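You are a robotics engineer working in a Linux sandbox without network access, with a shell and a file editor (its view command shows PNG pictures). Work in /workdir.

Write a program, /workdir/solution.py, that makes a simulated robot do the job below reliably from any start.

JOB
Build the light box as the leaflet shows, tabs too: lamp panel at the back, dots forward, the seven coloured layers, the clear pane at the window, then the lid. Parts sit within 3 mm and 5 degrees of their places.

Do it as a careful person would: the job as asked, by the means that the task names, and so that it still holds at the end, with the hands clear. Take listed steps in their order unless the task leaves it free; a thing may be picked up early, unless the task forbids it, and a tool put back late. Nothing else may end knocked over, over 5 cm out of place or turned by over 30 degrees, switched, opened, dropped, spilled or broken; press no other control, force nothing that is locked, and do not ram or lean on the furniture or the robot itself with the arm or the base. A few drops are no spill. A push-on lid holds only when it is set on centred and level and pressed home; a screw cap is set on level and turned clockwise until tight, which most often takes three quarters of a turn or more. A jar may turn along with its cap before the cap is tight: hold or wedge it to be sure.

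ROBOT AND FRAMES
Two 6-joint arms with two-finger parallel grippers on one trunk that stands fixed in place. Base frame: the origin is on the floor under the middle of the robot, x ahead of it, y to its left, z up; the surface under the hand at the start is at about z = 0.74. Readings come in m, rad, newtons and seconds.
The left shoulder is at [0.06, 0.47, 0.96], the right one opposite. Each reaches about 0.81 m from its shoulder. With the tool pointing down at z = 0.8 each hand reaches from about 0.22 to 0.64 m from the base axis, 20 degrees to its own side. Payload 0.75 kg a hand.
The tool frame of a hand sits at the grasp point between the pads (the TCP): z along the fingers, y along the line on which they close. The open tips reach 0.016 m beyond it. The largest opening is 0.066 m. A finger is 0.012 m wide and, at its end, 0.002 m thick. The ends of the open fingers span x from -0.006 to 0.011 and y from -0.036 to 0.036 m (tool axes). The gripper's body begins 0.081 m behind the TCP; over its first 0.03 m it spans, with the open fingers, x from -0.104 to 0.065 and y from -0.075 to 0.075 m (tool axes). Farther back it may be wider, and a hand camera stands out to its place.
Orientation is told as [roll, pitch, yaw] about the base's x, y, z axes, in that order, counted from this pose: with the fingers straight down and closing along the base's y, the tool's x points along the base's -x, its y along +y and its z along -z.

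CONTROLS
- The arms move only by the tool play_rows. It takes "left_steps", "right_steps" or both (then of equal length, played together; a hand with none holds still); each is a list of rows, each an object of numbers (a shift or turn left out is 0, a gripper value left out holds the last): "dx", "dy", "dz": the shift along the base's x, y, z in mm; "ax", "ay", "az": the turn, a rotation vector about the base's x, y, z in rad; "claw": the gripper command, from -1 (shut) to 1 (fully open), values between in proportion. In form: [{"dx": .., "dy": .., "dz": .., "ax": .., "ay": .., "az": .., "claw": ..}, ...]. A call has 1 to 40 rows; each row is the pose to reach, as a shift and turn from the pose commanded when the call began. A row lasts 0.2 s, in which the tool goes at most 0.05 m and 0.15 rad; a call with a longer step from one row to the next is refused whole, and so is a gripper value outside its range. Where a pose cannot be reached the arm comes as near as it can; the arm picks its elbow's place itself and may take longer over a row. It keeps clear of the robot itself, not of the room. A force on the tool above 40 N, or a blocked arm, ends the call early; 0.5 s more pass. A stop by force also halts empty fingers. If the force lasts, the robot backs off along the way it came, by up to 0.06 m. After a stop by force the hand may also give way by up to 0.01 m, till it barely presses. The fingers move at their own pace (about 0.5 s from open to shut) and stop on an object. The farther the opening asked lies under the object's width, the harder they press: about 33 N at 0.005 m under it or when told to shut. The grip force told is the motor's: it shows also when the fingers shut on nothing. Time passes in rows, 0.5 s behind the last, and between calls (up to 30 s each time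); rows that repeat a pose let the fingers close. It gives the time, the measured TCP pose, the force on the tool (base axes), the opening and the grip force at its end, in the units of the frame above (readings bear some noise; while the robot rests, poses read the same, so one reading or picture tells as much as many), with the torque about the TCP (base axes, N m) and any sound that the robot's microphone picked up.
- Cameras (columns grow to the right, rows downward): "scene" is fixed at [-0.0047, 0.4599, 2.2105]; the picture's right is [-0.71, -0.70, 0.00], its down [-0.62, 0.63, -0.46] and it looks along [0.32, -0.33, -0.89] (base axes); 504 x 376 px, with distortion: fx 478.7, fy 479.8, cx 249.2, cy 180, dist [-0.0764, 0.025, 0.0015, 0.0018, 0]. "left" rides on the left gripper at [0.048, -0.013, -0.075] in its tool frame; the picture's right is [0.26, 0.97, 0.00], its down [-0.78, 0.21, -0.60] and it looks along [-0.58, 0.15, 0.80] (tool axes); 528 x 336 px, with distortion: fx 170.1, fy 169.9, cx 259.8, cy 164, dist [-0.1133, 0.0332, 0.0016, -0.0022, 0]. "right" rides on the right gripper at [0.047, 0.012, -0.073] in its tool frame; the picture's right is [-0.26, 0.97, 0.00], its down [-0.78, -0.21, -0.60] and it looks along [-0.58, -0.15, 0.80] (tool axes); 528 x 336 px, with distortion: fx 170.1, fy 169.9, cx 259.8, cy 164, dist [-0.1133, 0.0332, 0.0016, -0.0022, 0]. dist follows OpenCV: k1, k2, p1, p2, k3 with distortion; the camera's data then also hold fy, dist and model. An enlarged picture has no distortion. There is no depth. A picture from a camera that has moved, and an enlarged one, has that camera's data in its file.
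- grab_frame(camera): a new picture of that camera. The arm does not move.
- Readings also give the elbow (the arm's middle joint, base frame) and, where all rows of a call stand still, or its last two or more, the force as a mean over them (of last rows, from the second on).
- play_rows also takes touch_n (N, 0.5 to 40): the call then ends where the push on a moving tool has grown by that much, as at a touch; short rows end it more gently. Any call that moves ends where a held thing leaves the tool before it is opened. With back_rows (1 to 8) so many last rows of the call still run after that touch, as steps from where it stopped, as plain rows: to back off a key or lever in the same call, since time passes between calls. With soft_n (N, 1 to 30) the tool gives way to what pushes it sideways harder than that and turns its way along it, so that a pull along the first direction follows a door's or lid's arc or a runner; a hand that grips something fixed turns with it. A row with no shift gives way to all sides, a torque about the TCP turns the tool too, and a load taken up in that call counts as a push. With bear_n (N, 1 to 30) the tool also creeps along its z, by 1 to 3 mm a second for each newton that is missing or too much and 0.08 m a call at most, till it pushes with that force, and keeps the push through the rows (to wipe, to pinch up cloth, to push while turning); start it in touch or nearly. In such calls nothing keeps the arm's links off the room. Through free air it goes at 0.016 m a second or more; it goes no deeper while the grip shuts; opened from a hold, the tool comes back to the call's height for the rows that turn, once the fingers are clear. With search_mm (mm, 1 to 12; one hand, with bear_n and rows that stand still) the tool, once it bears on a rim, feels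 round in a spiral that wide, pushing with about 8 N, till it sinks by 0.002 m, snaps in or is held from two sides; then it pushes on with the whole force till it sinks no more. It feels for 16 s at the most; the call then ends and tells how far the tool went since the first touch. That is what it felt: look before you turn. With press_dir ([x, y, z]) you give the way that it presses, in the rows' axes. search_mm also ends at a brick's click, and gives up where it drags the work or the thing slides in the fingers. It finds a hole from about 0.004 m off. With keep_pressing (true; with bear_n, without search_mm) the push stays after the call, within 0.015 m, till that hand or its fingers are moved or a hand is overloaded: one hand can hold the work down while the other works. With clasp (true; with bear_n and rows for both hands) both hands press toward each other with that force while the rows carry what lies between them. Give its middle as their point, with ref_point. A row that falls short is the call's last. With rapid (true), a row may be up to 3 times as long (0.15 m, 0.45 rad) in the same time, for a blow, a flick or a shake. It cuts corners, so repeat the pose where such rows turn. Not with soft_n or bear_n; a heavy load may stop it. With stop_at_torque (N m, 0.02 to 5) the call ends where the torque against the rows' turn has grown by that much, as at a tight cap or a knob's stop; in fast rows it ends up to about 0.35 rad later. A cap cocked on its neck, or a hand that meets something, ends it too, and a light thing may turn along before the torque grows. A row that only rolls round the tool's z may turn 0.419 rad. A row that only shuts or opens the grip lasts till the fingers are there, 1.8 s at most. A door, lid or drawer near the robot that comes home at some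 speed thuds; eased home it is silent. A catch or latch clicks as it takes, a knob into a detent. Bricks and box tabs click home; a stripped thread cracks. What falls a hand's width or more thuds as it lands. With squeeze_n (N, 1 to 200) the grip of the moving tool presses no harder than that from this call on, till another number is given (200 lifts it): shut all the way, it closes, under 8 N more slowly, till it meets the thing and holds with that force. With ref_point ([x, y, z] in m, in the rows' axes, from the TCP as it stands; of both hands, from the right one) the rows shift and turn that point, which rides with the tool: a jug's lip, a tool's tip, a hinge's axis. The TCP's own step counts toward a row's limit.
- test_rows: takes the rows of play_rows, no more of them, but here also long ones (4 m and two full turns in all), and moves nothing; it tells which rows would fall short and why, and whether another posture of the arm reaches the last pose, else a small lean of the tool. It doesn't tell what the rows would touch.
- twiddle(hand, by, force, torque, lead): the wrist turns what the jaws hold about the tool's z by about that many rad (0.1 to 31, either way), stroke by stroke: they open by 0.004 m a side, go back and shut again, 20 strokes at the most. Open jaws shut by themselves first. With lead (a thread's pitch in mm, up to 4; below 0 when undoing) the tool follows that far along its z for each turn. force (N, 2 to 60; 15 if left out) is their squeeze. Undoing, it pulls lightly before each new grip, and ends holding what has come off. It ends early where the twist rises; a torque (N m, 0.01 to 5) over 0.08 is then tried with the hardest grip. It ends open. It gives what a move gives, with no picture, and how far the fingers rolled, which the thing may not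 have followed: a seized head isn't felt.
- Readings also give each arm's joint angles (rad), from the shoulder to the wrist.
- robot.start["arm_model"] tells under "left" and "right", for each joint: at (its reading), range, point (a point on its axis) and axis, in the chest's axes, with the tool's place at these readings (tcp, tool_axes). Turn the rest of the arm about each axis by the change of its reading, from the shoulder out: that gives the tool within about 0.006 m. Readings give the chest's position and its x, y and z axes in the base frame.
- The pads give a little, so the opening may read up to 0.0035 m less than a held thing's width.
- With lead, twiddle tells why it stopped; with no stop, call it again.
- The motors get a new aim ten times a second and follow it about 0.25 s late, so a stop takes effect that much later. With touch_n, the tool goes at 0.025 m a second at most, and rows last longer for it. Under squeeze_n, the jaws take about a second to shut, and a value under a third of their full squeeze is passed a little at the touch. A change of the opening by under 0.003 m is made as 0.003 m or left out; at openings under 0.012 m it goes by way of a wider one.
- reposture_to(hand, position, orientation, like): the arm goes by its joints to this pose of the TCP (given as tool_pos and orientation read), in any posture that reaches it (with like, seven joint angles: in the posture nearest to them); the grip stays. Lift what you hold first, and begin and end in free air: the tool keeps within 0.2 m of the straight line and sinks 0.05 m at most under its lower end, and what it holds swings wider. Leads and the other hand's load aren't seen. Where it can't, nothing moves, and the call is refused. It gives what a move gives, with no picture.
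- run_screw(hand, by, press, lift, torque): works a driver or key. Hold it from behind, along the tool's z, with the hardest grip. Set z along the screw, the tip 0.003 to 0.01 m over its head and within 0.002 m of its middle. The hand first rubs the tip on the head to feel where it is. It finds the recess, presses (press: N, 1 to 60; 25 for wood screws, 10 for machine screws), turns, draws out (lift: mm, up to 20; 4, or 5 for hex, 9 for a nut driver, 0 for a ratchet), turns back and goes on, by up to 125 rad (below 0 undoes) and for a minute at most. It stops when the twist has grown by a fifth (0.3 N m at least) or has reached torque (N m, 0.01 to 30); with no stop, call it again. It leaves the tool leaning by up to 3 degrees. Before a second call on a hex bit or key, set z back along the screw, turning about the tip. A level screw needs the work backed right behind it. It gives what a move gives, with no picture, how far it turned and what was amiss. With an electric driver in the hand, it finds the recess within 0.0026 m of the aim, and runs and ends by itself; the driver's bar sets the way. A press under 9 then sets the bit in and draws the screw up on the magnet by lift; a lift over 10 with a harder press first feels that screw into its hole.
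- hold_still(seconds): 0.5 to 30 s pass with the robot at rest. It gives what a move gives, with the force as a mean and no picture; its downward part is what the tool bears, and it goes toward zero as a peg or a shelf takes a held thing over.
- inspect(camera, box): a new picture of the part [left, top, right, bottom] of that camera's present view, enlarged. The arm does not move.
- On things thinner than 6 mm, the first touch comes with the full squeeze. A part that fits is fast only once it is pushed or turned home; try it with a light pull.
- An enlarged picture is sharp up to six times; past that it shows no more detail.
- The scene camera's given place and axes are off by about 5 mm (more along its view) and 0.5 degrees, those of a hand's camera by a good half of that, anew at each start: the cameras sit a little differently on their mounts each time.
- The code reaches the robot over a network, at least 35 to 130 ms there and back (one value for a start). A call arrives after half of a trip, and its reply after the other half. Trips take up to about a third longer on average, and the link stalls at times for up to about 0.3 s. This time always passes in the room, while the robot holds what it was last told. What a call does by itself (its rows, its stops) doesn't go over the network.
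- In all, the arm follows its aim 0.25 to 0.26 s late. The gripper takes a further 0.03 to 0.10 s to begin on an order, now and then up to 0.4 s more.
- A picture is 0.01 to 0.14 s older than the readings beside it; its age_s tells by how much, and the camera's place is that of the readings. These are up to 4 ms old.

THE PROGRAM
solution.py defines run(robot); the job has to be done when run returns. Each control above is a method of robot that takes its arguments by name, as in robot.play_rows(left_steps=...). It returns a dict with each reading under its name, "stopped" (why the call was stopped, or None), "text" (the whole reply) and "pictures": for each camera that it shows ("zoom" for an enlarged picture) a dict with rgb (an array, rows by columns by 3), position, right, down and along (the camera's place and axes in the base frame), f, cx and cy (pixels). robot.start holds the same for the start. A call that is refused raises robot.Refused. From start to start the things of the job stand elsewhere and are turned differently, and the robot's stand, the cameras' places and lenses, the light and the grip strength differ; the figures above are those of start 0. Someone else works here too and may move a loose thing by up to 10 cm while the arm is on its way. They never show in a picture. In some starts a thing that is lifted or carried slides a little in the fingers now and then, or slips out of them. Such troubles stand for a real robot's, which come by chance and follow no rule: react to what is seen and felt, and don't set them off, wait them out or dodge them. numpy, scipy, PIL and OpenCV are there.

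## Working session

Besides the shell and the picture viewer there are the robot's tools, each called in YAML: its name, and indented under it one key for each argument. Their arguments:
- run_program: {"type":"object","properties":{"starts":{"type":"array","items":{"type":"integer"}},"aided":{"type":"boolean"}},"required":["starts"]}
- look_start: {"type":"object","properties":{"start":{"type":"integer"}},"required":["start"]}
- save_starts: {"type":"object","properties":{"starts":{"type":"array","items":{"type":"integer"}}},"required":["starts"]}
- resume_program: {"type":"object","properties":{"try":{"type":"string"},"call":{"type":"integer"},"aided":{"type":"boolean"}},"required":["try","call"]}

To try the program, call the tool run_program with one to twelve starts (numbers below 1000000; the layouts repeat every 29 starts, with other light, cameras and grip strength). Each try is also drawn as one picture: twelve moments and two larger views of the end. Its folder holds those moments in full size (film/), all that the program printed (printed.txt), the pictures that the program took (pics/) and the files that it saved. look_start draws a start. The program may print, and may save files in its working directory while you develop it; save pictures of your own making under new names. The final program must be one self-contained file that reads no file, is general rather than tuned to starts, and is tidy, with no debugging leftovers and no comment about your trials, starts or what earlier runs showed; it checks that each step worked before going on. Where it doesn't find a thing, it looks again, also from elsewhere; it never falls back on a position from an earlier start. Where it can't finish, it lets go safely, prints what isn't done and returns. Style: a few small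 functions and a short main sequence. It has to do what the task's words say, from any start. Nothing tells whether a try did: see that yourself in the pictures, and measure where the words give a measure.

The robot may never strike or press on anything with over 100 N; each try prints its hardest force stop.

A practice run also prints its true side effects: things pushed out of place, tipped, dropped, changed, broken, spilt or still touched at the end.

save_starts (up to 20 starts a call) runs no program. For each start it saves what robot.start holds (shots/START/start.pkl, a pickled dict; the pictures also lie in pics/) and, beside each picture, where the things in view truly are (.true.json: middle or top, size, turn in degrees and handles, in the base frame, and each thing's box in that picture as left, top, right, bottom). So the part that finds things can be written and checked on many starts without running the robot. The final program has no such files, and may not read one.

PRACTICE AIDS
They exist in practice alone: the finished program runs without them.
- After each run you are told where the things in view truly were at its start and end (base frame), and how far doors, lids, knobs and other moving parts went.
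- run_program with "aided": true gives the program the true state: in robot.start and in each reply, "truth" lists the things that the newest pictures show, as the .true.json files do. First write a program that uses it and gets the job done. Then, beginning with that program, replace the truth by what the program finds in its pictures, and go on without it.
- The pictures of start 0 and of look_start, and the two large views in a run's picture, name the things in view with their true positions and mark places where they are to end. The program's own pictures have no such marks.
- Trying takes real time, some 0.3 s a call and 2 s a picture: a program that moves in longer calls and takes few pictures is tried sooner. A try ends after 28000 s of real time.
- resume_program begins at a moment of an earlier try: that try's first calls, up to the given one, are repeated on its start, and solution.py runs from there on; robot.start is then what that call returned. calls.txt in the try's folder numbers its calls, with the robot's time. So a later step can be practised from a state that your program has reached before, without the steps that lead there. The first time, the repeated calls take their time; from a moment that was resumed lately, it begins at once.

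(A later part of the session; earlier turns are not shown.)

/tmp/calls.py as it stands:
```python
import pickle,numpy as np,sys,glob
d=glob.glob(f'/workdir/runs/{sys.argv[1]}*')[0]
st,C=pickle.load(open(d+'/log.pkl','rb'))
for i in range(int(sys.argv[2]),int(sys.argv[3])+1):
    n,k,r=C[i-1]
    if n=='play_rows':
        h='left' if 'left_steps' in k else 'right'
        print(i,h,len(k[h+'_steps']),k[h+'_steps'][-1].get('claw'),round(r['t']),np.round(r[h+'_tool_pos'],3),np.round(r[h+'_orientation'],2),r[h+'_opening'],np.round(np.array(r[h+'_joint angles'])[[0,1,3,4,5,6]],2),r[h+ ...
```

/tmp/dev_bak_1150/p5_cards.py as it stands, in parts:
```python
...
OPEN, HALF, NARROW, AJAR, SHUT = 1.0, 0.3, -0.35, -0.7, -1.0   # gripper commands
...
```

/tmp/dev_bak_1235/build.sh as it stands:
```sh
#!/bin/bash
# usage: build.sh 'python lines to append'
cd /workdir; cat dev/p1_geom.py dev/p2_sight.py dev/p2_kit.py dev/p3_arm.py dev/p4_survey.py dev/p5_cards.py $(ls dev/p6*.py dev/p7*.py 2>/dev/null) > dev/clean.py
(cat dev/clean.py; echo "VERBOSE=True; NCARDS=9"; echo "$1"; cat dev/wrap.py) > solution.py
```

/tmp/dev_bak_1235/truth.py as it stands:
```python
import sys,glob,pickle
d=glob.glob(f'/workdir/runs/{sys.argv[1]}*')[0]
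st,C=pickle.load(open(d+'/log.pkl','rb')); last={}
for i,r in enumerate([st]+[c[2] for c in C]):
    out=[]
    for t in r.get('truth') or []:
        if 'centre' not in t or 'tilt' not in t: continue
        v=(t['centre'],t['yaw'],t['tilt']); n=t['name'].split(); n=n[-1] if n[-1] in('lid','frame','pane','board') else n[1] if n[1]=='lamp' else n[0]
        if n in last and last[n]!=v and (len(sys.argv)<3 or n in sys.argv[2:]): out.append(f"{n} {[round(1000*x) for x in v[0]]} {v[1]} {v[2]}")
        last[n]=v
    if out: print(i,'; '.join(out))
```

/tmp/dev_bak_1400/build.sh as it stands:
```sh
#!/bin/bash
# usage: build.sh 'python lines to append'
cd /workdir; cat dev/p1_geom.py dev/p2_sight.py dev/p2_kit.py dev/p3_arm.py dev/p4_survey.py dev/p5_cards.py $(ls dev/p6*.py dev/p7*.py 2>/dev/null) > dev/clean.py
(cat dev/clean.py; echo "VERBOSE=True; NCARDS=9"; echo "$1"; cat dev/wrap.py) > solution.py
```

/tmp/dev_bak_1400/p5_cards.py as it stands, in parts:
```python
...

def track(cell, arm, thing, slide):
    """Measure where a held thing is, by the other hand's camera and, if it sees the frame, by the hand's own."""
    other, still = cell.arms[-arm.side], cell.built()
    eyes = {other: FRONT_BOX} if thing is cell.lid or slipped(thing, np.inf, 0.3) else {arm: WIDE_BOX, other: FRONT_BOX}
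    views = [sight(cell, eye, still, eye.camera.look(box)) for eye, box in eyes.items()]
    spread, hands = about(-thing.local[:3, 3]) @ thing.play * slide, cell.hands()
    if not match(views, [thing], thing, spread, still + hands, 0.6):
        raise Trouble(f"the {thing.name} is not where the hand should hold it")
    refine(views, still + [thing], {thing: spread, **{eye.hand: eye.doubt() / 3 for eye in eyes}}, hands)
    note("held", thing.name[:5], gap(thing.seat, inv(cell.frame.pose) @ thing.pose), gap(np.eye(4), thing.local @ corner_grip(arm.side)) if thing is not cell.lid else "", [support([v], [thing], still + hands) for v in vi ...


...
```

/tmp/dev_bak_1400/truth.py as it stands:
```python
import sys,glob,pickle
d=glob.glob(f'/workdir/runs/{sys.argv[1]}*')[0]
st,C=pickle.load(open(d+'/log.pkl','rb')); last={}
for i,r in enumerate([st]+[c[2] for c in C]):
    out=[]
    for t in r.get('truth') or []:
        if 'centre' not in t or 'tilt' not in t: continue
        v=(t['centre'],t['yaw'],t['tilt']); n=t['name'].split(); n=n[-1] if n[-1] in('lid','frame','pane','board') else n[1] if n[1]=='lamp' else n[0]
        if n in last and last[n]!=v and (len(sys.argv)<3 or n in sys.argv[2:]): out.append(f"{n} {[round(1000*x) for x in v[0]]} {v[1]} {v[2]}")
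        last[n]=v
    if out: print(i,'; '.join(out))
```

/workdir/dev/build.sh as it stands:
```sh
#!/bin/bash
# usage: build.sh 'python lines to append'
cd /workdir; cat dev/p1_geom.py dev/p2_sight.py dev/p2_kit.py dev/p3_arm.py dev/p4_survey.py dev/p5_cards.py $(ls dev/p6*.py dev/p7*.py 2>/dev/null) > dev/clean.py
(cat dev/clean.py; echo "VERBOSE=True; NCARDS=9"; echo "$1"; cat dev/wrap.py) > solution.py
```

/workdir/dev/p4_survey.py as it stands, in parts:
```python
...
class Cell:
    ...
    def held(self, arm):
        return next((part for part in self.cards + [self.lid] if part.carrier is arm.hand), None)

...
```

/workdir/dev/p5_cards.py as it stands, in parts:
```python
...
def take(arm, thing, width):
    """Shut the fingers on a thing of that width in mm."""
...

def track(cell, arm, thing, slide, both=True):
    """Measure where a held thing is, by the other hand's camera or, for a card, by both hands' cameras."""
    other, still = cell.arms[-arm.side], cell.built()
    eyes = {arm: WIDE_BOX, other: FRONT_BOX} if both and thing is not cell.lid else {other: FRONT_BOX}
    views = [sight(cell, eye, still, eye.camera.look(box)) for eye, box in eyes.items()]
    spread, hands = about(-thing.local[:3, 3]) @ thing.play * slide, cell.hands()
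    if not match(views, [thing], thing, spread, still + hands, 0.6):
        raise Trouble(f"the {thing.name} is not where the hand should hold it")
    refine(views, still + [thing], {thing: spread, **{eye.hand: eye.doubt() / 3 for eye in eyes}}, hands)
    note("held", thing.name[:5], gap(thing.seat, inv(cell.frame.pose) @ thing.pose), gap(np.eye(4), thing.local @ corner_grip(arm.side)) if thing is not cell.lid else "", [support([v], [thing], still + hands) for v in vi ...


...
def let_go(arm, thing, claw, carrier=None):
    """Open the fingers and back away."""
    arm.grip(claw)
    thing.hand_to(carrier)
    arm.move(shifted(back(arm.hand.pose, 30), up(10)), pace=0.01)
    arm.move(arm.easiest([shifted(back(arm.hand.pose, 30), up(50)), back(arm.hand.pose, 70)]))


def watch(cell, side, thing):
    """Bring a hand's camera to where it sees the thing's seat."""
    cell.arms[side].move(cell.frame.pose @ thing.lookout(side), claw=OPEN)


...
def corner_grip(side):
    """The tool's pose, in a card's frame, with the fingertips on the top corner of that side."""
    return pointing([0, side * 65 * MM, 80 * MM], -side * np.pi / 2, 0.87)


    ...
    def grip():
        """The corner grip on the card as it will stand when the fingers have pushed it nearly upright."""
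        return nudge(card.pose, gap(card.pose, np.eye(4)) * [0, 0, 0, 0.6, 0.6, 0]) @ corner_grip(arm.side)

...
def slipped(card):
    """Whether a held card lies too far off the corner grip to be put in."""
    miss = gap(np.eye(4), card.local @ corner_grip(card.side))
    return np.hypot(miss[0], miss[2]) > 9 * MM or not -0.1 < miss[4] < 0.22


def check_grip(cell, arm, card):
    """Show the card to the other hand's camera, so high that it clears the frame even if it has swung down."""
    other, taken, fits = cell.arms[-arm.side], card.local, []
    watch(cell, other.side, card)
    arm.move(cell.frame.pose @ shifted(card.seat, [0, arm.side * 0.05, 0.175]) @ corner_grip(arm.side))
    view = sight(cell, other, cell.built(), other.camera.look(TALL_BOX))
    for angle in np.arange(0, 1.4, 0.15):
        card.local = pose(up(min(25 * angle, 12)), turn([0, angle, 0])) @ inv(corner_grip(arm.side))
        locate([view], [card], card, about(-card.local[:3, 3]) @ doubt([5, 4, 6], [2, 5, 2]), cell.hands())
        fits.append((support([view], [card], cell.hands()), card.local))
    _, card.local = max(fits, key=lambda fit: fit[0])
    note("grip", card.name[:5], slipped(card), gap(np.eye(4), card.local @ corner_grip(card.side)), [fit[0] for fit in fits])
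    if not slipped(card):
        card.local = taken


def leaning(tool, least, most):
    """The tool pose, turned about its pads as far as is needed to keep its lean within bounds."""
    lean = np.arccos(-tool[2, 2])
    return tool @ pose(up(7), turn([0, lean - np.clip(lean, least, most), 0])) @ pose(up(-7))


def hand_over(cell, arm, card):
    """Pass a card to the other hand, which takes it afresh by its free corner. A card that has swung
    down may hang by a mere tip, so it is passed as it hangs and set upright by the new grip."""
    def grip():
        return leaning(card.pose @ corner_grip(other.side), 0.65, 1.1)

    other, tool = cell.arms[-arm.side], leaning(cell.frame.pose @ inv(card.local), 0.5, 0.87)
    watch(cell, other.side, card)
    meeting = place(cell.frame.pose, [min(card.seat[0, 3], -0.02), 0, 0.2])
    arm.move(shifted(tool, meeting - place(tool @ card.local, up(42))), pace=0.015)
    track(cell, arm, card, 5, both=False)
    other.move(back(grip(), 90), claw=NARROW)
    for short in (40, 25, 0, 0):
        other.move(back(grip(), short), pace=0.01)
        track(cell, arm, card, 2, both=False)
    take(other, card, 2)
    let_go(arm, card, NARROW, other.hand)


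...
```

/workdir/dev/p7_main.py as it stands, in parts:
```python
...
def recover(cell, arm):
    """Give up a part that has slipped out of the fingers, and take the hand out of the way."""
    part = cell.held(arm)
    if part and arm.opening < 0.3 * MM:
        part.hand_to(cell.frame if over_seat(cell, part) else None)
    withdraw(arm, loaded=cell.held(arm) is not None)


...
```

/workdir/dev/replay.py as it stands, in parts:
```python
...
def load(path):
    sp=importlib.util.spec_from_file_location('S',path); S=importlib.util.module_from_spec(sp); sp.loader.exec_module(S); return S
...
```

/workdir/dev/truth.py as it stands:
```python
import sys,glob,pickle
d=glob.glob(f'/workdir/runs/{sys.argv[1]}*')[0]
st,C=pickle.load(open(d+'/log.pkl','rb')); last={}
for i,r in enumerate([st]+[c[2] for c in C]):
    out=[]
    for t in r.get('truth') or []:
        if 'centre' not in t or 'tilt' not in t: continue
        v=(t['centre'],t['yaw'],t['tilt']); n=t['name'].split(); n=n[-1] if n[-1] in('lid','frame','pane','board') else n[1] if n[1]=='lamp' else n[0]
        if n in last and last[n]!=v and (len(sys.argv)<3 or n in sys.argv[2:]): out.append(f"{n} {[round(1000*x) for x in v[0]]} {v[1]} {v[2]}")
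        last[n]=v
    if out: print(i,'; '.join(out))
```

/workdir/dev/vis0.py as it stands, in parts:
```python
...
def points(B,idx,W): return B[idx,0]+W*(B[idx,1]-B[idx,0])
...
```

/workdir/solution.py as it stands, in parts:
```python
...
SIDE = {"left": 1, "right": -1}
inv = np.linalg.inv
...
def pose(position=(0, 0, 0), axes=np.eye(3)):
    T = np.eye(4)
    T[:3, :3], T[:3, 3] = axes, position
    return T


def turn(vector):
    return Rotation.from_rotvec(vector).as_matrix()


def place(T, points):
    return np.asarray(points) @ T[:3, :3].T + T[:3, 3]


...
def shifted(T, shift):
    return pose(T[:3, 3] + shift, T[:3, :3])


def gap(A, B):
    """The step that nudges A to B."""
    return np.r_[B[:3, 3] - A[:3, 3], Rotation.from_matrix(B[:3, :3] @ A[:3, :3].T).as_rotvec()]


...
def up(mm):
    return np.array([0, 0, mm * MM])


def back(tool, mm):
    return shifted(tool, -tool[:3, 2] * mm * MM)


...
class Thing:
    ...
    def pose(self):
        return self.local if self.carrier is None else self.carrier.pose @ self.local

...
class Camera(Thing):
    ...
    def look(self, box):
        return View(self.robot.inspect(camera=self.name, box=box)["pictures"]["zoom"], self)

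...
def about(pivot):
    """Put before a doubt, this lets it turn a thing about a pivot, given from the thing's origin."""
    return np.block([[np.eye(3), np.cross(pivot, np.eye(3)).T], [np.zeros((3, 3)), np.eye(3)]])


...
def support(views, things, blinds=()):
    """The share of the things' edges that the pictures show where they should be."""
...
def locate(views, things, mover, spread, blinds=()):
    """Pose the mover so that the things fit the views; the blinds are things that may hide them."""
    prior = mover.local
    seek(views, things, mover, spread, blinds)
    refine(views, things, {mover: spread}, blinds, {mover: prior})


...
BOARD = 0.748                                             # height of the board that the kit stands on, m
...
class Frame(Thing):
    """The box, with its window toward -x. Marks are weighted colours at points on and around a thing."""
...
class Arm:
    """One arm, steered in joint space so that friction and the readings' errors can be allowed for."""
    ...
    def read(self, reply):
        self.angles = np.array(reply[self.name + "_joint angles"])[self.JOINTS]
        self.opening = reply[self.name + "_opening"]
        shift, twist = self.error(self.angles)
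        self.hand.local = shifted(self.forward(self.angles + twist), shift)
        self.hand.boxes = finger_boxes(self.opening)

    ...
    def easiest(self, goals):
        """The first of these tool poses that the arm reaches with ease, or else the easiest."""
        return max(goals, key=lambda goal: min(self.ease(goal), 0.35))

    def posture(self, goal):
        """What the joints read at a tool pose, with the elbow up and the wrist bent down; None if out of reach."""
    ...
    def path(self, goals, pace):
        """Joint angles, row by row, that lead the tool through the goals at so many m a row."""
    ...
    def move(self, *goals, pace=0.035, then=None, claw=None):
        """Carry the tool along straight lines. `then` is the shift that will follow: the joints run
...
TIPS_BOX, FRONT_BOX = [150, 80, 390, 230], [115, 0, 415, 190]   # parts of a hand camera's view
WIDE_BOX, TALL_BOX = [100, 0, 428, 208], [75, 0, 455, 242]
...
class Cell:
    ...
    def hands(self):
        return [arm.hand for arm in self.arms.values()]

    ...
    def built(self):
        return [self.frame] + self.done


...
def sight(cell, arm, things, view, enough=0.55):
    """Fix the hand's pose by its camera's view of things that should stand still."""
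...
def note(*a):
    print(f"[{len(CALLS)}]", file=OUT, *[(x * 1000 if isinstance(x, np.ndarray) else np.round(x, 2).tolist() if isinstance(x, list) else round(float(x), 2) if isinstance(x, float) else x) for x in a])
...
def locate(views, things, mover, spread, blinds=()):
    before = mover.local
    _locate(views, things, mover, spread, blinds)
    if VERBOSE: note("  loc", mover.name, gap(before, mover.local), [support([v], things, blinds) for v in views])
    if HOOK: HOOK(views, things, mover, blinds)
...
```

View /tmp/a.png

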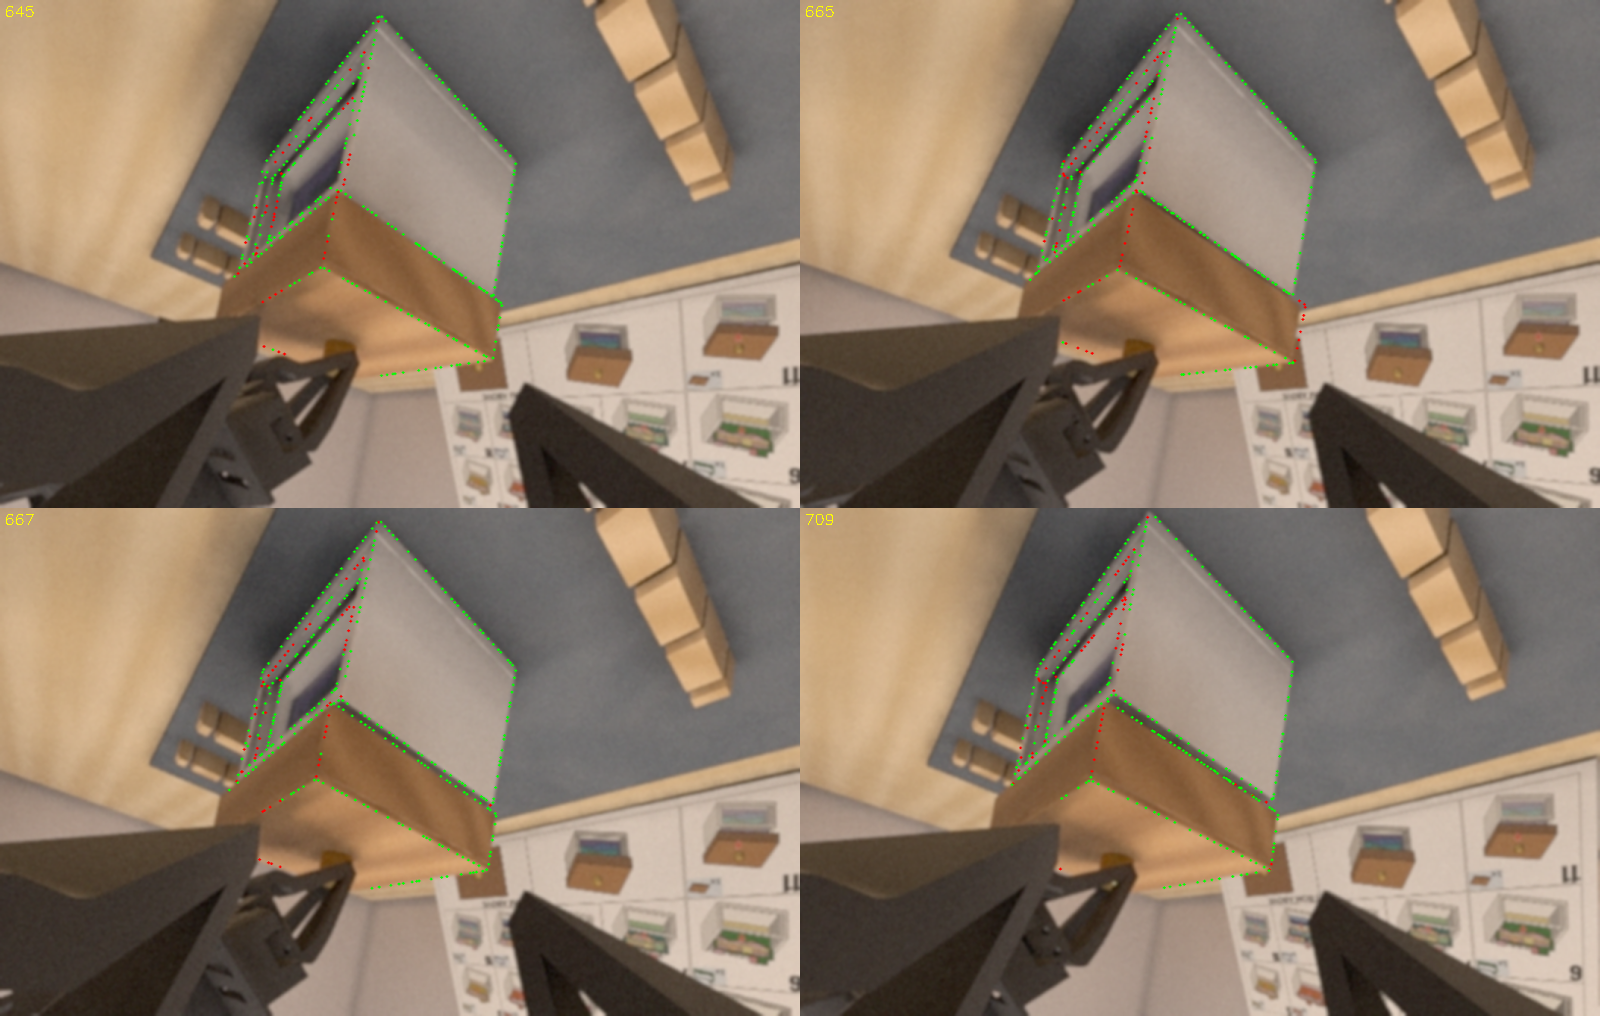

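```bash
cd /workdir; for d in runs/0[23]*/ runs/040*/; do f=$d/notes.txt; [ -f $f ] && n=$(grep -c "held lid" $f) && [ $n -gt 0 ] && echo -n "$(basename $d|sed s/_start/:/) $n/$(sed -n '/find lid/,$p' $f | grep -c CAUGHT)  "; done; echo; OLD=1 python dev/replay.py 040_start221 557 561 568 581 2>&1 | tail -n 3; python dev/truth.py 040_start221 pane | tail -n 45 | head -22
```

```text
022:31 7/0  022:58 10/0  022:61 5/0  022:62 9/0  022:63 7/0  022:64 13/3  022:65 11/0  022:88 7/1  022:92 10/1  025:32 6/1  025:33 20/4  025:59 5/0  026:30 5/0  026:60 5/0  027:100 14/2  027:47 4/0  027:76 6/0  027:87 6/0  027:89 7/0  027:90 11/2  027:91 21/4  027:93 4/0  027:94 5/0  027:95 5/0  027:97 4/0  027:99 4/0  028:118 5/0  028:119 13/1  028:120 5/0  028:121 7/0  028:125 9/1  028:127 8/1  028:130 10/0  028:131 7/0  028:132 24/7  028:133 4/0  028:134 5/0  028:135 7/0  029:125 4/0  029:132 4/0  030:125 4/0  030:132 9/0  031:116 7/0  031:150 5/0  032:149 5/0  032:152 5/0  032:162 6/0  032:164 7/0  032:177 8/1  032:178 5/0  033:174 5/0  033:176 4/0  033:179 11/0  033:180 13/0  033:182 4/0  033:184 6/0  033:186 12/0  033:192 8/0  034:174 10/0  034:175 7/1  034:181 8/0  034:183 7/0  034:187 5/0  034:190 10/0  036:24 6/0  040:200 47/6  040:205 11/0  
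Trouble: the left arm cannot reach [0.6 0.2 0.8]
Trouble: the left arm cannot reach [0.5 0.  1.1]
Trouble: the clear pane is not where the hand should hold it
588 pane [447, 206, 1035] -91.0 21
589 pane [446, 206, 1035] -91.0 21
590 pane [446, 206, 1036] -91.0 21
591 pane [445, 206, 1036] -91.0 21
596 pane [437, -34, 1003] -92.0 21
598 pane [438, -34, 1003] -92.0 21
599 pane [446, -76, 1009] -91.0 21
602 pane [448, -74, 1007] -91.0 21
604 pane [445, 207, 1032] -91.0 20
605 pane [444, 207, 1033] -91.0 20
610 pane [443, 207, 1033] -91.0 20
611 pane [443, 207, 1034] -91.0 20
612 pane [463, -54, 1003] -95.0 21
614 pane [463, -55, 1003] -95.0 21
615 pane [464, -94, 1004] -94.0 21
617 pane [443, 208, 1033] -91.0 20
618 pane [443, 208, 1033] -91.0 21
619 pane [442, 208, 1033] -91.0 21
624 pane [442, 208, 1034] -91.0 21
625 pane [440, -35, 1002] -92.0 21
627 pane [440, -35, 1003] -92.0 21
628 pane [444, -77, 1004] -91.0 21
```

View /tmp/a.png

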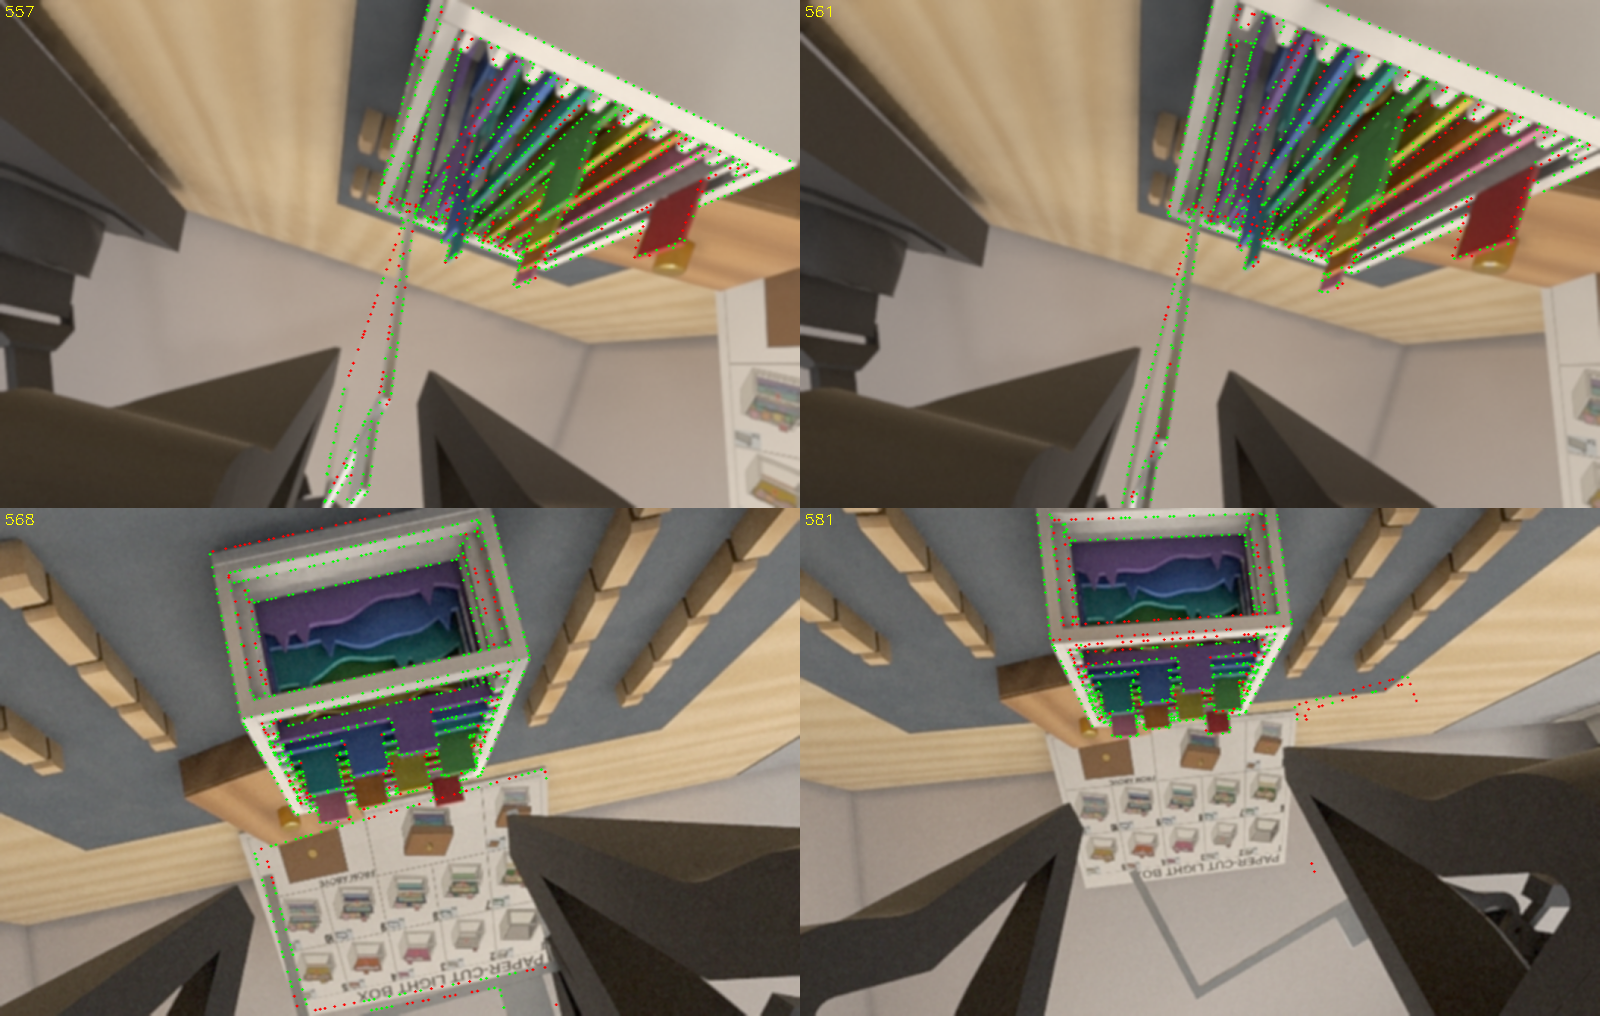

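```bash
cd /workdir; sed -n 189,219p runs/040_start221/notes.txt | grep -v poor | cut -c1-150; python /tmp/calls.py 040_start221 409 442; grep -n "def hand_over" -A22 /tmp/final_1440.py
```

```text
[410] grip blue  True [ -0.2  -1.1   0.6  13.2 566.8   1.6] [0.27, 0.35, 0.27, 0.98, 1.0, 1.0, 0.37, 0.27, 0.25, 0.18]
[413] held blue  [  -2.6  -20.2  151.4 -560.2   19.6   15.3] [ -1.   -0.1   0.9 -10.7 558.9   8.1] [0.98] [0.84]
[416] held blue  [  -1.4  -21.4  152.2 -562.1    2.1   10.5] [ -1.    0.6  -0.5   4.2 560.8  -2.2] [0.92] [0.79]
[418] held blue  [  -1.3  -22.4  152.7 -569.5    1.6    9.3] [ -1.3   0.5  -1.    5.4 568.2  -1.7] [0.84] [0.78]
[420] held blue  [  -1.   -21.4  152.3 -564.8    2.3    9.4] [ -1.3   0.2  -0.3   4.9 563.5  -1.3] [0.9] [0.79]
[422] held blue  [  -1.   -21.6  152.5 -565.7    1.8    9.4] [ -1.4   0.2  -0.5   5.2 564.4  -1.7] [0.87] [0.8]
[429] held blue  [ -6.   -6.5 154.5 -18.3  19.8 -34.5] [   1.8   -0.1   -1.     6.6 -337.5   -2.6] [0.99] [0.88]
[432] held blue  [ -5.6  -6.8 154.1 -17.2  13.6 -38.7] [   1.6    0.1   -0.5    4.6 -336.2    4.7] [0.85] [0.76]
[434] held blue  [ -5.8  -7.4 154.  -16.6  14.  -38.2] [   1.2   -0.1   -0.1    4.6 -335.6    4. ] [0.8] [0.81]
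[436] held blue  [ -5.7  -7.2 153.6 -17.1  15.  -36.9] [   1.6    0.     0.1    4.5 -336.2    2.4] [0.82] [0.81]
[438] held blue  [ -5.6  -7.1 153.7 -17.4  15.  -37.7] [   1.7    0.2    0.     5.  -336.4    3. ] [0.81] [0.82]
[441] TROUBLE the left arm cannot reach [0.5 0.  1.1]
[444] calib left [0. 0. 0.] 1.0
[448] find frame 1.02/0.87 0.93/0.35 0.93/0.31
[448]   at [489.1 -79.  750.1 -29.7  20.1  10.7]
[449] frame left [497.9 -64.4 748.   -0.    0.   -1.9] 0.87
[452] grip blue  True [  0.9   3.4  14.7 -23.5  81.8 -12.2] [0.91, 0.92, 0.92, 0.5, 0.35, 0.32, 0.2, 0.3, 0.61, 0.58]
[455] held blue  [  1.4  -1.6 149.6 -79.1 -29.   33.7] [ -0.7   1.7  16.1 -24.6  78.7 -59.5] [0.96] [0.83]
[458] held blue  [  2.4  -1.8 148.8 -73.2 -87.4  57.7] [   0.9    4.    16.3   -5.3   72.1 -119.6] [0.87] [0.77]
[460] held blue  [  3.   -2.2 150.2 -69.6 -91.1  61.7] [   0.4    3.4   15.    -6.1   68.5 -124.9] [0.73] [0.79]
[462] held blue  [  3.2  -1.8 150.3 -71.9 -91.1  60.8] [  -0.1    3.3   15.3   -5.4   70.7 -124.4] [0.75] [0.8]
[464] held blue  [  3.3  -1.5 150.6 -73.6 -92.5  60.7] [  -0.7    3.4   15.4   -4.4   72.5 -125.4] [0.73] [0.79]
[472] held blue  [  4.8  12.4 131.8  -2.5   3.8  11.9] [ 0.9  0.1 -0.8  4.5  1.2 -3.9] [0.59, 0.99] [0.79, 0.87]
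[476] held blue  [-0.8  5.  89.   9.1 -0.4 -2.1] [ 1.1  0.3 -0.8  5.6  1.9 -0. ] [0.68, 0.98] [0.79, 0.82]
[479] held blue  [-0.6  1.4 90.9 -1.8  0.2 -2.7] [ 1.4  0.3 -0.7  5.3 -0.1  0.1] [0.62, 0.98] [0.79, 0.83]
[482] held blue  [-0.7  0.4 75.3 -1.8  3.9  1. ] [ 1.4  1.1 -0.5  6.2 -2.9 -5.8] [0.56, 0.92] [0.81, 0.84]
[488] seated True [ 0.   0.2  0.1  1.1 -2.2 -0.8] 0.95 [0.1 0.2 0.1]
[490] rack [-33.2  20.5  91.1  11.7   3.2  -0.1] 0.7 0.76
[492] rack [ 1.  19.8 17.9 -1.4  2.6 -1.4] 0.69 0.68
[494] rack [-1.7 -1.3 -0.2  5.3 -1.5 -3.8] 0.7 0.66
409 right 9 None 622 [ 0.48  -0.188  1.025] [ 0.13 -0.95  1.4 ] 0.0011 [ 0.28  0.31  1.55  1.02  1.17 -1.57] [0.2029, -0.429, 1.227] 
411 left 2 1.0 624 [ 0.35  -0.034  0.966] [-0.05 -0.82 -0.04] 0.0659 [ 1.28  0.6   1.22 -0.85  1.12  1.53] [0.1219, 0.261, 1.174] 
412 right 7 None 626 [ 0.479 -0.109  1.023] [ 0.17 -0.94  1.38] 0.0011 [ 0.44  0.41  1.4   0.99  1.09 -1.41] [0.2181, -0.3959, 1.2111] 
414 left 26 -0.35 632 [0.478 0.089 0.994] [-0.12 -1.14 -1.45] 0.021 [ 0.44  0.48  1.52  1.31  1.03 -1.77] [0.232, 0.388, 1.199] 
415 left 7 None 634 [0.475 0.045 0.965] [-0.1  -1.13 -1.45] 0.021 [ 0.53  0.57  1.46  1.35  0.92 -1.78] [0.242, 0.363, 1.1811] 
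417 left 3 None 636 [0.476 0.031 0.959] [-0.06 -1.11 -1.49] 0.021 [ 0.56  0.59  1.42  1.32  0.89 -1.76] [0.2441, 0.355, 1.1759] 
419 left 4 None 638 [0.477 0.008 0.948] [-0.06 -1.12 -1.48] 0.021 [ 0.6   0.65  1.37  1.35  0.84 -1.76] [0.248, 0.3411, 1.1629] 
421 left 2 None 639 [0.479 0.011 0.946] [-0.05 -1.11 -1.48] 0.021 [ 0.6   0.65  1.37  1.34  0.85 -1.75] [0.249, 0.3422, 1.163] 
423 left 3 -1.0 641 [0.478 0.01  0.947] [-0.05 -1.12 -1.49] 0.0008 [ 0.6   0.65  1.36  1.34  0.85 -1.75] [0.249, 0.3422, 1.163] 
424 right 3 -0.35 642 [ 0.481 -0.109  1.023] [ 0.16 -0.94  1.38] 0.0211 [ 0.44  0.42  1.4   0.99  1.08 -1.4 ] [0.219, -0.3951, 1.211] 
425 right 5 None 644 [ 0.482 -0.134  1.053] [ 0.15 -0.94  1.39] 0.0211 [ 0.39  0.36  1.38  0.96  1.16 -1.37] [0.21, -0.4081, 1.2203] 
426 right 4 None 646 [ 0.479 -0.157  1.127] [ 0.15 -0.96  1.41] 0.0211 [ 0.34  0.31  1.22  0.93  1.34 -1.24] [0.2001, -0.421, 1.2281] 
427 right 28 1.0 652 [ 0.342 -0.113  0.963] [ 0.11 -0.79 -0.05] 0.066 [ 1.18  0.16  1.91 -0.94  0.88  1.74] [0.0999, -0.3719, 1.247] 
428 left 13 None 655 [ 0.472 -0.012  0.993] [-0.04 -0.58 -1.57] 0.0008 [ 0.73  0.85  0.56  0.46  1.37 -0.87] [0.2579, 0.2938, 1.1128] 
430 right 27 -0.35 662 [ 0.478 -0.213  1.066] [ 0.19 -0.94  1.34] 0.0211 [ 0.22  0.25  1.5   0.98  1.29 -1.46] [0.1901, -0.441, 1.2351] 
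431 right 7 None 664 [ 0.472 -0.174  1.028] [ 0.18 -0.92  1.33] 0.0211 [ 0.32  0.29  1.57  0.99  1.13 -1.48] [0.195, -0.4248, 1.2312] 
433 right 3 None 665 [ 0.471 -0.162  1.018] [ 0.18 -0.92  1.32] 0.0211 [ 0.35  0.3   1.57  0.99  1.09 -1.47] [0.198, -0.4199, 1.228] 
435 right 4 None 667 [ 0.475 -0.144  1.006] [ 0.16 -0.92  1.34] 0.0211 [ 0.39  0.34  1.56  1.    1.04 -1.48] [0.206, -0.4109, 1.2221] 
437 right 2 None 669 [ 0.476 -0.147  1.002] [ 0.17 -0.92  1.31] 0.0211 [ 0.38  0.35  1.57  1.01  1.03 -1.49] [0.2058, -0.4121, 1.2219] 
439 right 3 -1.0 671 [ 0.476 -0.148  1.002] [ 0.18 -0.92  1.31] 0.0008 [ 0.38  0.35  1.57  1.02  1.04 -1.49] [0.2071, -0.4121, 1.2219] 
440 left 3 -0.35 672 [ 0.472 -0.011  0.993] [-0.04 -0.57 -1.57] 0.0218 [ 0.73  0.86  0.55  0.46  1.38 -0.87] [0.2582, 0.2939, 1.112] 
441 left 5 None 674 [0.476 0.006 1.036] [-0.04 -0.59 -1.56] 0.0218 [ 0.7   0.84  0.43  0.46  1.5  -0.83] [0.262, 0.2999, 1.1152] 
442 left 23 None 679 [0.29  0.428 0.998] [-0.04 -0.32  0.48] 0.0218 [ 0.35 -0.58  2.34 -0.22  1.14  0.89] [-0.0469, 0.509, 1.2439] 
915:def hand_over(cell, arm, card):
916-    """Pass a card to the other hand, which takes it afresh by its free corner."""
917-    other = cell.arms[-arm.side]
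918-    bring(cell, arm, card, [0, 0, 140], 5, pace=0.015)
919-    other.move(back(card.pose @ corner_grip(other.side), 90), claw=NARROW)
920-    for short in (40, 25, 0, 0):
921-        other.move(back(card.pose @ corner_grip(other.side), short), pace=0.01)
922-        track(cell, arm, card, 2)
923-    take(other, card, 2)
924-    let_go(arm, card, NARROW, other.hand)
925-
926-
927-def insert_card(cell, arm, card):
928-    """Lead the card into its slot and down as far as the fingers clear the rim; it slides the rest of the way."""
929-    watch(cell, -arm.side, card)
930-    bring(cell, arm, card, [0, arm.side * 10, 130], 3)
931-    arm.move(cell.frame.pose @ shifted(card.seat, up(110)) @ inv(card.local), pace=0.01)
932-    ease_in(cell, arm, card, [0, arm.side * 1.1, 93], [2.0, 1.1, 4], [0, arm.side * 0.6, 75])
933-    arm.move(cell.frame.pose @ shifted(card.seat, up(27)) @ inv(card.local), pace=0.006)
934-    let_go(arm, card, AJAR, cell.frame)
935-
936-
937-def fit_card(cell, card):
```

```bash
cd /workdir; cp -r dev /tmp/dev_bak_1600; python - <<'E'
p='dev/p5_cards.py'; s=open(p).read()
def rep(a,b):
    global s
    assert s.count(a)==1,a
    s=s.replace(a,b)
rep('''def track(cell, arm, thing, slide, both=True):
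    """Measure where a held thing is, by the other hand's camera or, for a card, by both hands' cameras."""
    other, still = cell.arms[-arm.side], cell.built()
    eyes = {arm: WIDE_BOX, other: FRONT_BOX} if both and thing is not cell.lid else {other: FRONT_BOX}
''','''def track(cell, arm, thing, slide):
    """Measure where a held thing is, by the other hand's camera or, for a card, by both hands' cameras."""
    other, still = cell.arms[-arm.side], cell.built()
    eyes = {other: FRONT_BOX} if thing is cell.lid else {arm: WIDE_BOX, other: FRONT_BOX}
''')
rep('''    arm.move(arm.easiest([shifted(back(arm.hand.pose, 30), up(50)), back(arm.hand.pose, 70)]))
''','''    arm.move(arm.easiest([shifted(back(arm.hand.pose, mm), up(rise)) for mm, rise in ((30, 50), (70, 0), (100, -60))]))
''')
rep('''    other, taken, fits = cell.arms[-arm.side], card.local, []
''','''    other, proper, fits = cell.arms[-arm.side], inv(corner_grip(arm.side)), []
''')
rep('''    for angle in np.arange(0, 1.4, 0.15):
        card.local = pose(up(min(25 * angle, 12)), turn([0, angle, 0])) @ inv(corner_grip(arm.side))
''','''    for angle in np.arange(-0.6 if slipped(card) else 0, 1.4, 0.15):
        card.local = pose(up(np.clip(25 * angle, 0, 12)), turn([0, angle, 0])) @ proper
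''')
rep('''        card.local = taken
''','''        card.local = proper
''')
rep('''    track(cell, arm, card, 5, both=False)
''','''    track(cell, arm, card, 3)
''')
rep('''        track(cell, arm, card, 2, both=False)
''','''        view = sight(cell, other, cell.built(), other.camera.look(FRONT_BOX))
        locate([view], [card], card, about(-card.local[:3, 3]) @ card.play * 1.5, cell.built() + cell.hands())
        note("near", card.name[:5], gap(np.eye(4), card.local @ corner_grip(arm.side)), gap(grip(), other.hand.pose), support([view], [card], cell.built() + cell.hands()))
''')
open(p,'w').write(s)
E
dev/build.sh "VERBOSE=False"; cat > /tmp/ho.py <<'E'
import sys,pickle,numpy as np; sys.path.insert(0,'/workdir')
import solution as S; from solution import *
class R: start=pickle.load(open('/workdir/runs/040_start221/log.pkl','rb'))[0]
arms={s:Arm(R,n) for n,s in SIDE.items()}
for share in (1,0.5):
  for least in (0.5,0.6):
    worst={}
    for fy in (0.03,-0.07):
      F=pose([0.495,fy,BOARD])
      for side in (1,-1):
        for x in (-0.044,-0.02):
          for ang in np.arange(-0.7,1.1,0.1):
            local=pose(up(np.clip(25*ang,0,12)),turn([0,ang,0]))@inv(corner_grip(side))
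            tool=leaning(F@inv(local),least,0.87); meeting=place(F,[x,-(1-share)*fy,0.2])
            T=shifted(tool,meeting-place(tool@local,up(42)))
            g=leaning(T@local@corner_grip(-side),0.65,1.1)
            b=shifted(back(T,30),up(10)); c=arms[side].easiest([shifted(back(b,mm),up(r)) for mm,r in((30,50),(70,0),(100,-60))])
            for k,(a,P) in dict(hold=(side,T),ret1=(side,b),ret2=(side,c),appr=(-side,back(g,90)),grip=(-side,g)).items():
                q=arms[a].posture(P); v=-1 if q is None else min(q[2]-0.2,q[4])
                if v<worst.get(k,(9,))[0]: worst[k]=(round(v,2),fy,side,x,round(ang,1))
    print(share,least,{k:tuple(map(float,v)) for k,v in worst.items()})
E
python /tmp/ho.py
```

```text
1 0.5 {'hold': (0.36, -0.07, 1.0, -0.02, -0.4), 'ret1': (0.27, -0.07, 1.0, -0.02, -0.4), 'ret2': (0.36, -0.07, 1.0, -0.02, -0.2), 'appr': (0.46, -0.07, -1.0, -0.02, -0.7), 'grip': (0.43, -0.07, -1.0, -0.02, -0.7)}
1 0.6 {'hold': (0.39, -0.07, 1.0, -0.02, 1.0), 'ret1': (0.44, -0.07, 1.0, -0.02, 1.0), 'ret2': (0.36, -0.07, 1.0, -0.02, -0.2), 'appr': (0.39, -0.07, -1.0, -0.02, -0.7), 'grip': (0.34, -0.07, -1.0, -0.02, -0.7)}
0.5 0.5 {'hold': (0.64, -0.07, 1.0, -0.02, -0.4), 'ret1': (0.59, -0.07, 1.0, -0.02, -0.4), 'ret2': (0.34, 0.03, -1.0, -0.02, -0.4), 'appr': (0.67, -0.07, -1.0, -0.02, -0.7), 'grip': (0.68, -0.07, -1.0, -0.02, -0.7)}
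0.5 0.6 {'hold': (0.66, -0.07, 1.0, -0.02, 1.0), 'ret1': (0.68, -0.07, 1.0, -0.02, 1.0), 'ret2': (0.46, -0.07, 1.0, -0.02, 1.0), 'appr': (0.63, -0.07, -1.0, -0.02, -0.7), 'grip': (0.63, -0.07, -1.0, -0.02, -0.7)}
```

```bash
cd /workdir; cat > /tmp/ho2.py <<'E'
import sys,pickle,numpy as np; sys.path.insert(0,'/workdir')
import solution as S; from solution import *
class R: start=pickle.load(open('/workdir/runs/040_start221/log.pkl','rb'))[0]
arms={s:Arm(R,n) for n,s in SIDE.items()}
fr=Frame(); top=fr.points[fr.points[:,2]>0.088]
def seen(side,T,F,box):
    c=arms[side].camera; p=place(inv(T@c.local),place(F,top)); r=p[:,:2]/np.maximum(p[:,2:],1e-3); rr=(r**2).sum(1,keepdims=True)
    px=r*(1-0.1133*rr+0.0332*rr**2)*170+[260,164]
    return ((px>box[:2])&(px<box[2:])).all(1).mean()
for share in (1,0.7,0.5):
    worst={}
    for fy in (0.03,-0.07):
      F=pose([0.495,fy,BOARD])
      for side in (1,-1):
        for x in (-0.044,-0.02):
          for ang in np.arange(-0.7,1.1,0.1):
            local=pose(up(np.clip(25*ang,0,12)),turn([0,ang,0]))@inv(corner_grip(side))
            tool=leaning(F@inv(local),0.55,0.87); meeting=place(F,[x,-(1-share)*fy,0.2])
            T=shifted(tool,meeting-place(tool@local,up(42)))
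            g=leaning(T@local@corner_grip(-side),0.65,1.1)
            for k,(a,P,box) in dict(hold=(side,T,WIDE_BOX),appr=(-side,back(g,40),FRONT_BOX),grip=(-side,g,FRONT_BOX),gripw=(-side,g,WIDE_BOX)).items():
                v=seen(a,P,F,box)
                if v<worst.get(k,(9,))[0]: worst[k]=(round(v,2),fy,side,x,round(ang,1))
    print(share,{k:tuple(map(float,v)) for k,v in worst.items()})
E
python /tmp/ho2.py
```

```text
1 {'hold': (0.28, -0.07, 1.0, -0.02, 1.0), 'appr': (0.56, -0.07, -1.0, -0.02, 0.2), 'grip': (0.53, 0.03, 1.0, -0.044, 0.2), 'gripw': (0.53, 0.03, 1.0, -0.02, 0.2)}
0.7 {'hold': (0.07, -0.07, -1.0, -0.02, 1.0), 'appr': (0.52, -0.07, 1.0, -0.02, 0.2), 'grip': (0.49, -0.07, 1.0, -0.044, 0.2), 'gripw': (0.5, -0.07, 1.0, -0.02, 0.2)}
0.5 {'hold': (0.01, -0.07, -1.0, -0.02, 1.0), 'appr': (0.49, -0.07, 1.0, -0.02, 0.2), 'grip': (0.47, -0.07, 1.0, -0.02, 0.2), 'gripw': (0.47, -0.07, 1.0, -0.02, 0.2)}
```

```bash
cd /workdir; python - <<'E'
p='dev/p5_cards.py'; s=open(p).read()
a=s.index('def hand_over'); b=s.index('def insert_card')
s=s[:a]+'''def hand_over(cell, arm, card):
    """Pass a card to the other hand, which takes it afresh by its free corner. A card that has swung
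    down may hang by a mere tip, so it is passed as it hangs and set upright by the new grip."""
    def grip():
        return leaning(card.pose @ corner_grip(other.side), 0.65, 1.1)

    def look(slide):
        view = sight(cell, other, cell.built(), other.camera.look(FRONT_BOX))
        locate([view], [card], card, about(-card.local[:3, 3]) @ card.play * slide, cell.built() + cell.hands())
        note("near", card.name[:5], gap(np.eye(4), card.local @ corner_grip(arm.side)), gap(grip(), other.hand.pose)[:3], support([view], [card], cell.built() + cell.hands()))

    other, tool = cell.arms[-arm.side], leaning(cell.frame.pose @ inv(card.local), 0.55, 0.87)
    meeting = place(cell.frame.pose, [min(card.seat[0, 3], -0.02), 0, 0.2]) * [1, 0.5, 1]
    watch(cell, other.side, card)
    arm.move(shifted(tool, meeting - place(tool @ card.local, up(42))), pace=0.015)
    look(3)
    other.move(back(grip(), 90), claw=NARROW)
    for short in (40, 25, 0, 0):
        other.move(back(grip(), short), pace=0.01)
        look(1.5)
    take(other, card, 2)
    let_go(arm, card, NARROW, other.hand)


'''+s[b:]
open(p,'w').write(s)
E
grep -n "def retire" -A12 dev/p7_main.py
```

```text
31:def retire(cell, arm):
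32-    """Set down what the hand still holds where it came from, and park the hand."""
33-    recover(cell, arm)
34-    part = cell.held(arm)
35-    if part:
36-        for height, pace in ((150, 0.035), (2 if part is cell.lid else 24, 0.008)):
37-            arm.move(shifted(part.home, up(height)) @ inv(part.local), pace=pace)
38-        let_go(arm, part, HALF)
39-        withdraw(arm)
40-
41-
42-def run(robot):
43-    cell = Cell(robot)
```

```bash
cd /workdir; python - <<'E'
p='dev/p7_main.py'; s=open(p).read()
a='''    """Set down what the hand still holds where it came from, and park the hand."""
    recover(cell, arm)
    part = cell.held(arm)
    if part:
        for height, pace in ((150, 0.035), (2 if part is cell.lid else 24, 0.008)):
            arm.move(shifted(part.home, up(height)) @ inv(part.local), pace=pace)
'''
b='''    """Set down what the hand still holds where it came from, or in a nearer slot of the racks; park the hand."""
    recover(cell, arm)
    part = cell.held(arm)
    if part:
        homes = [part.home] if part is cell.lid else [card.home for card in [part] + cell.done]
        tool = arm.easiest([home @ inv(part.local) for home in homes])
        for height, pace in ((150, 0.035), (2 if part is cell.lid else 24, 0.008)):
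            arm.move(shifted(tool, up(height)), pace=pace)
'''
assert a in s; open(p,'w').write(s.replace(a,b))
E
cat > /tmp/exp_swing.py <<'E'
_take = take
SW = {}
def take(arm, thing, width):
    if not SW:
        r = np.random.default_rng(int(abs(arm.robot.start['left_tool_pos'][0]) * 1e4) + 3)
        SW.update({k: (r.uniform(0.1, 0.35 if k in ('lamp', 'yellow') else 0.6), r.choice([0, 5, 9, 13, 15])) for k in 'lamp pink orange yellow green teal blue purple clear'.split()}, x=0)
    k = thing.name.split()[0]
    if thing.carrier is None and k in SW:
        a, b = SW.pop(k); note("INDUCE", k, float(a), float(b))
        arm.move(back(arm.hand.pose @ pose(axes=turn([0, -a, 0])), b), pace=0.01)
    _take(arm, thing, width)
E
dev/build.sh "VERBOSE=False
$(cat /tmp/exp_swing.py)"; python -c "import solution"
```

```text
(no output)
```

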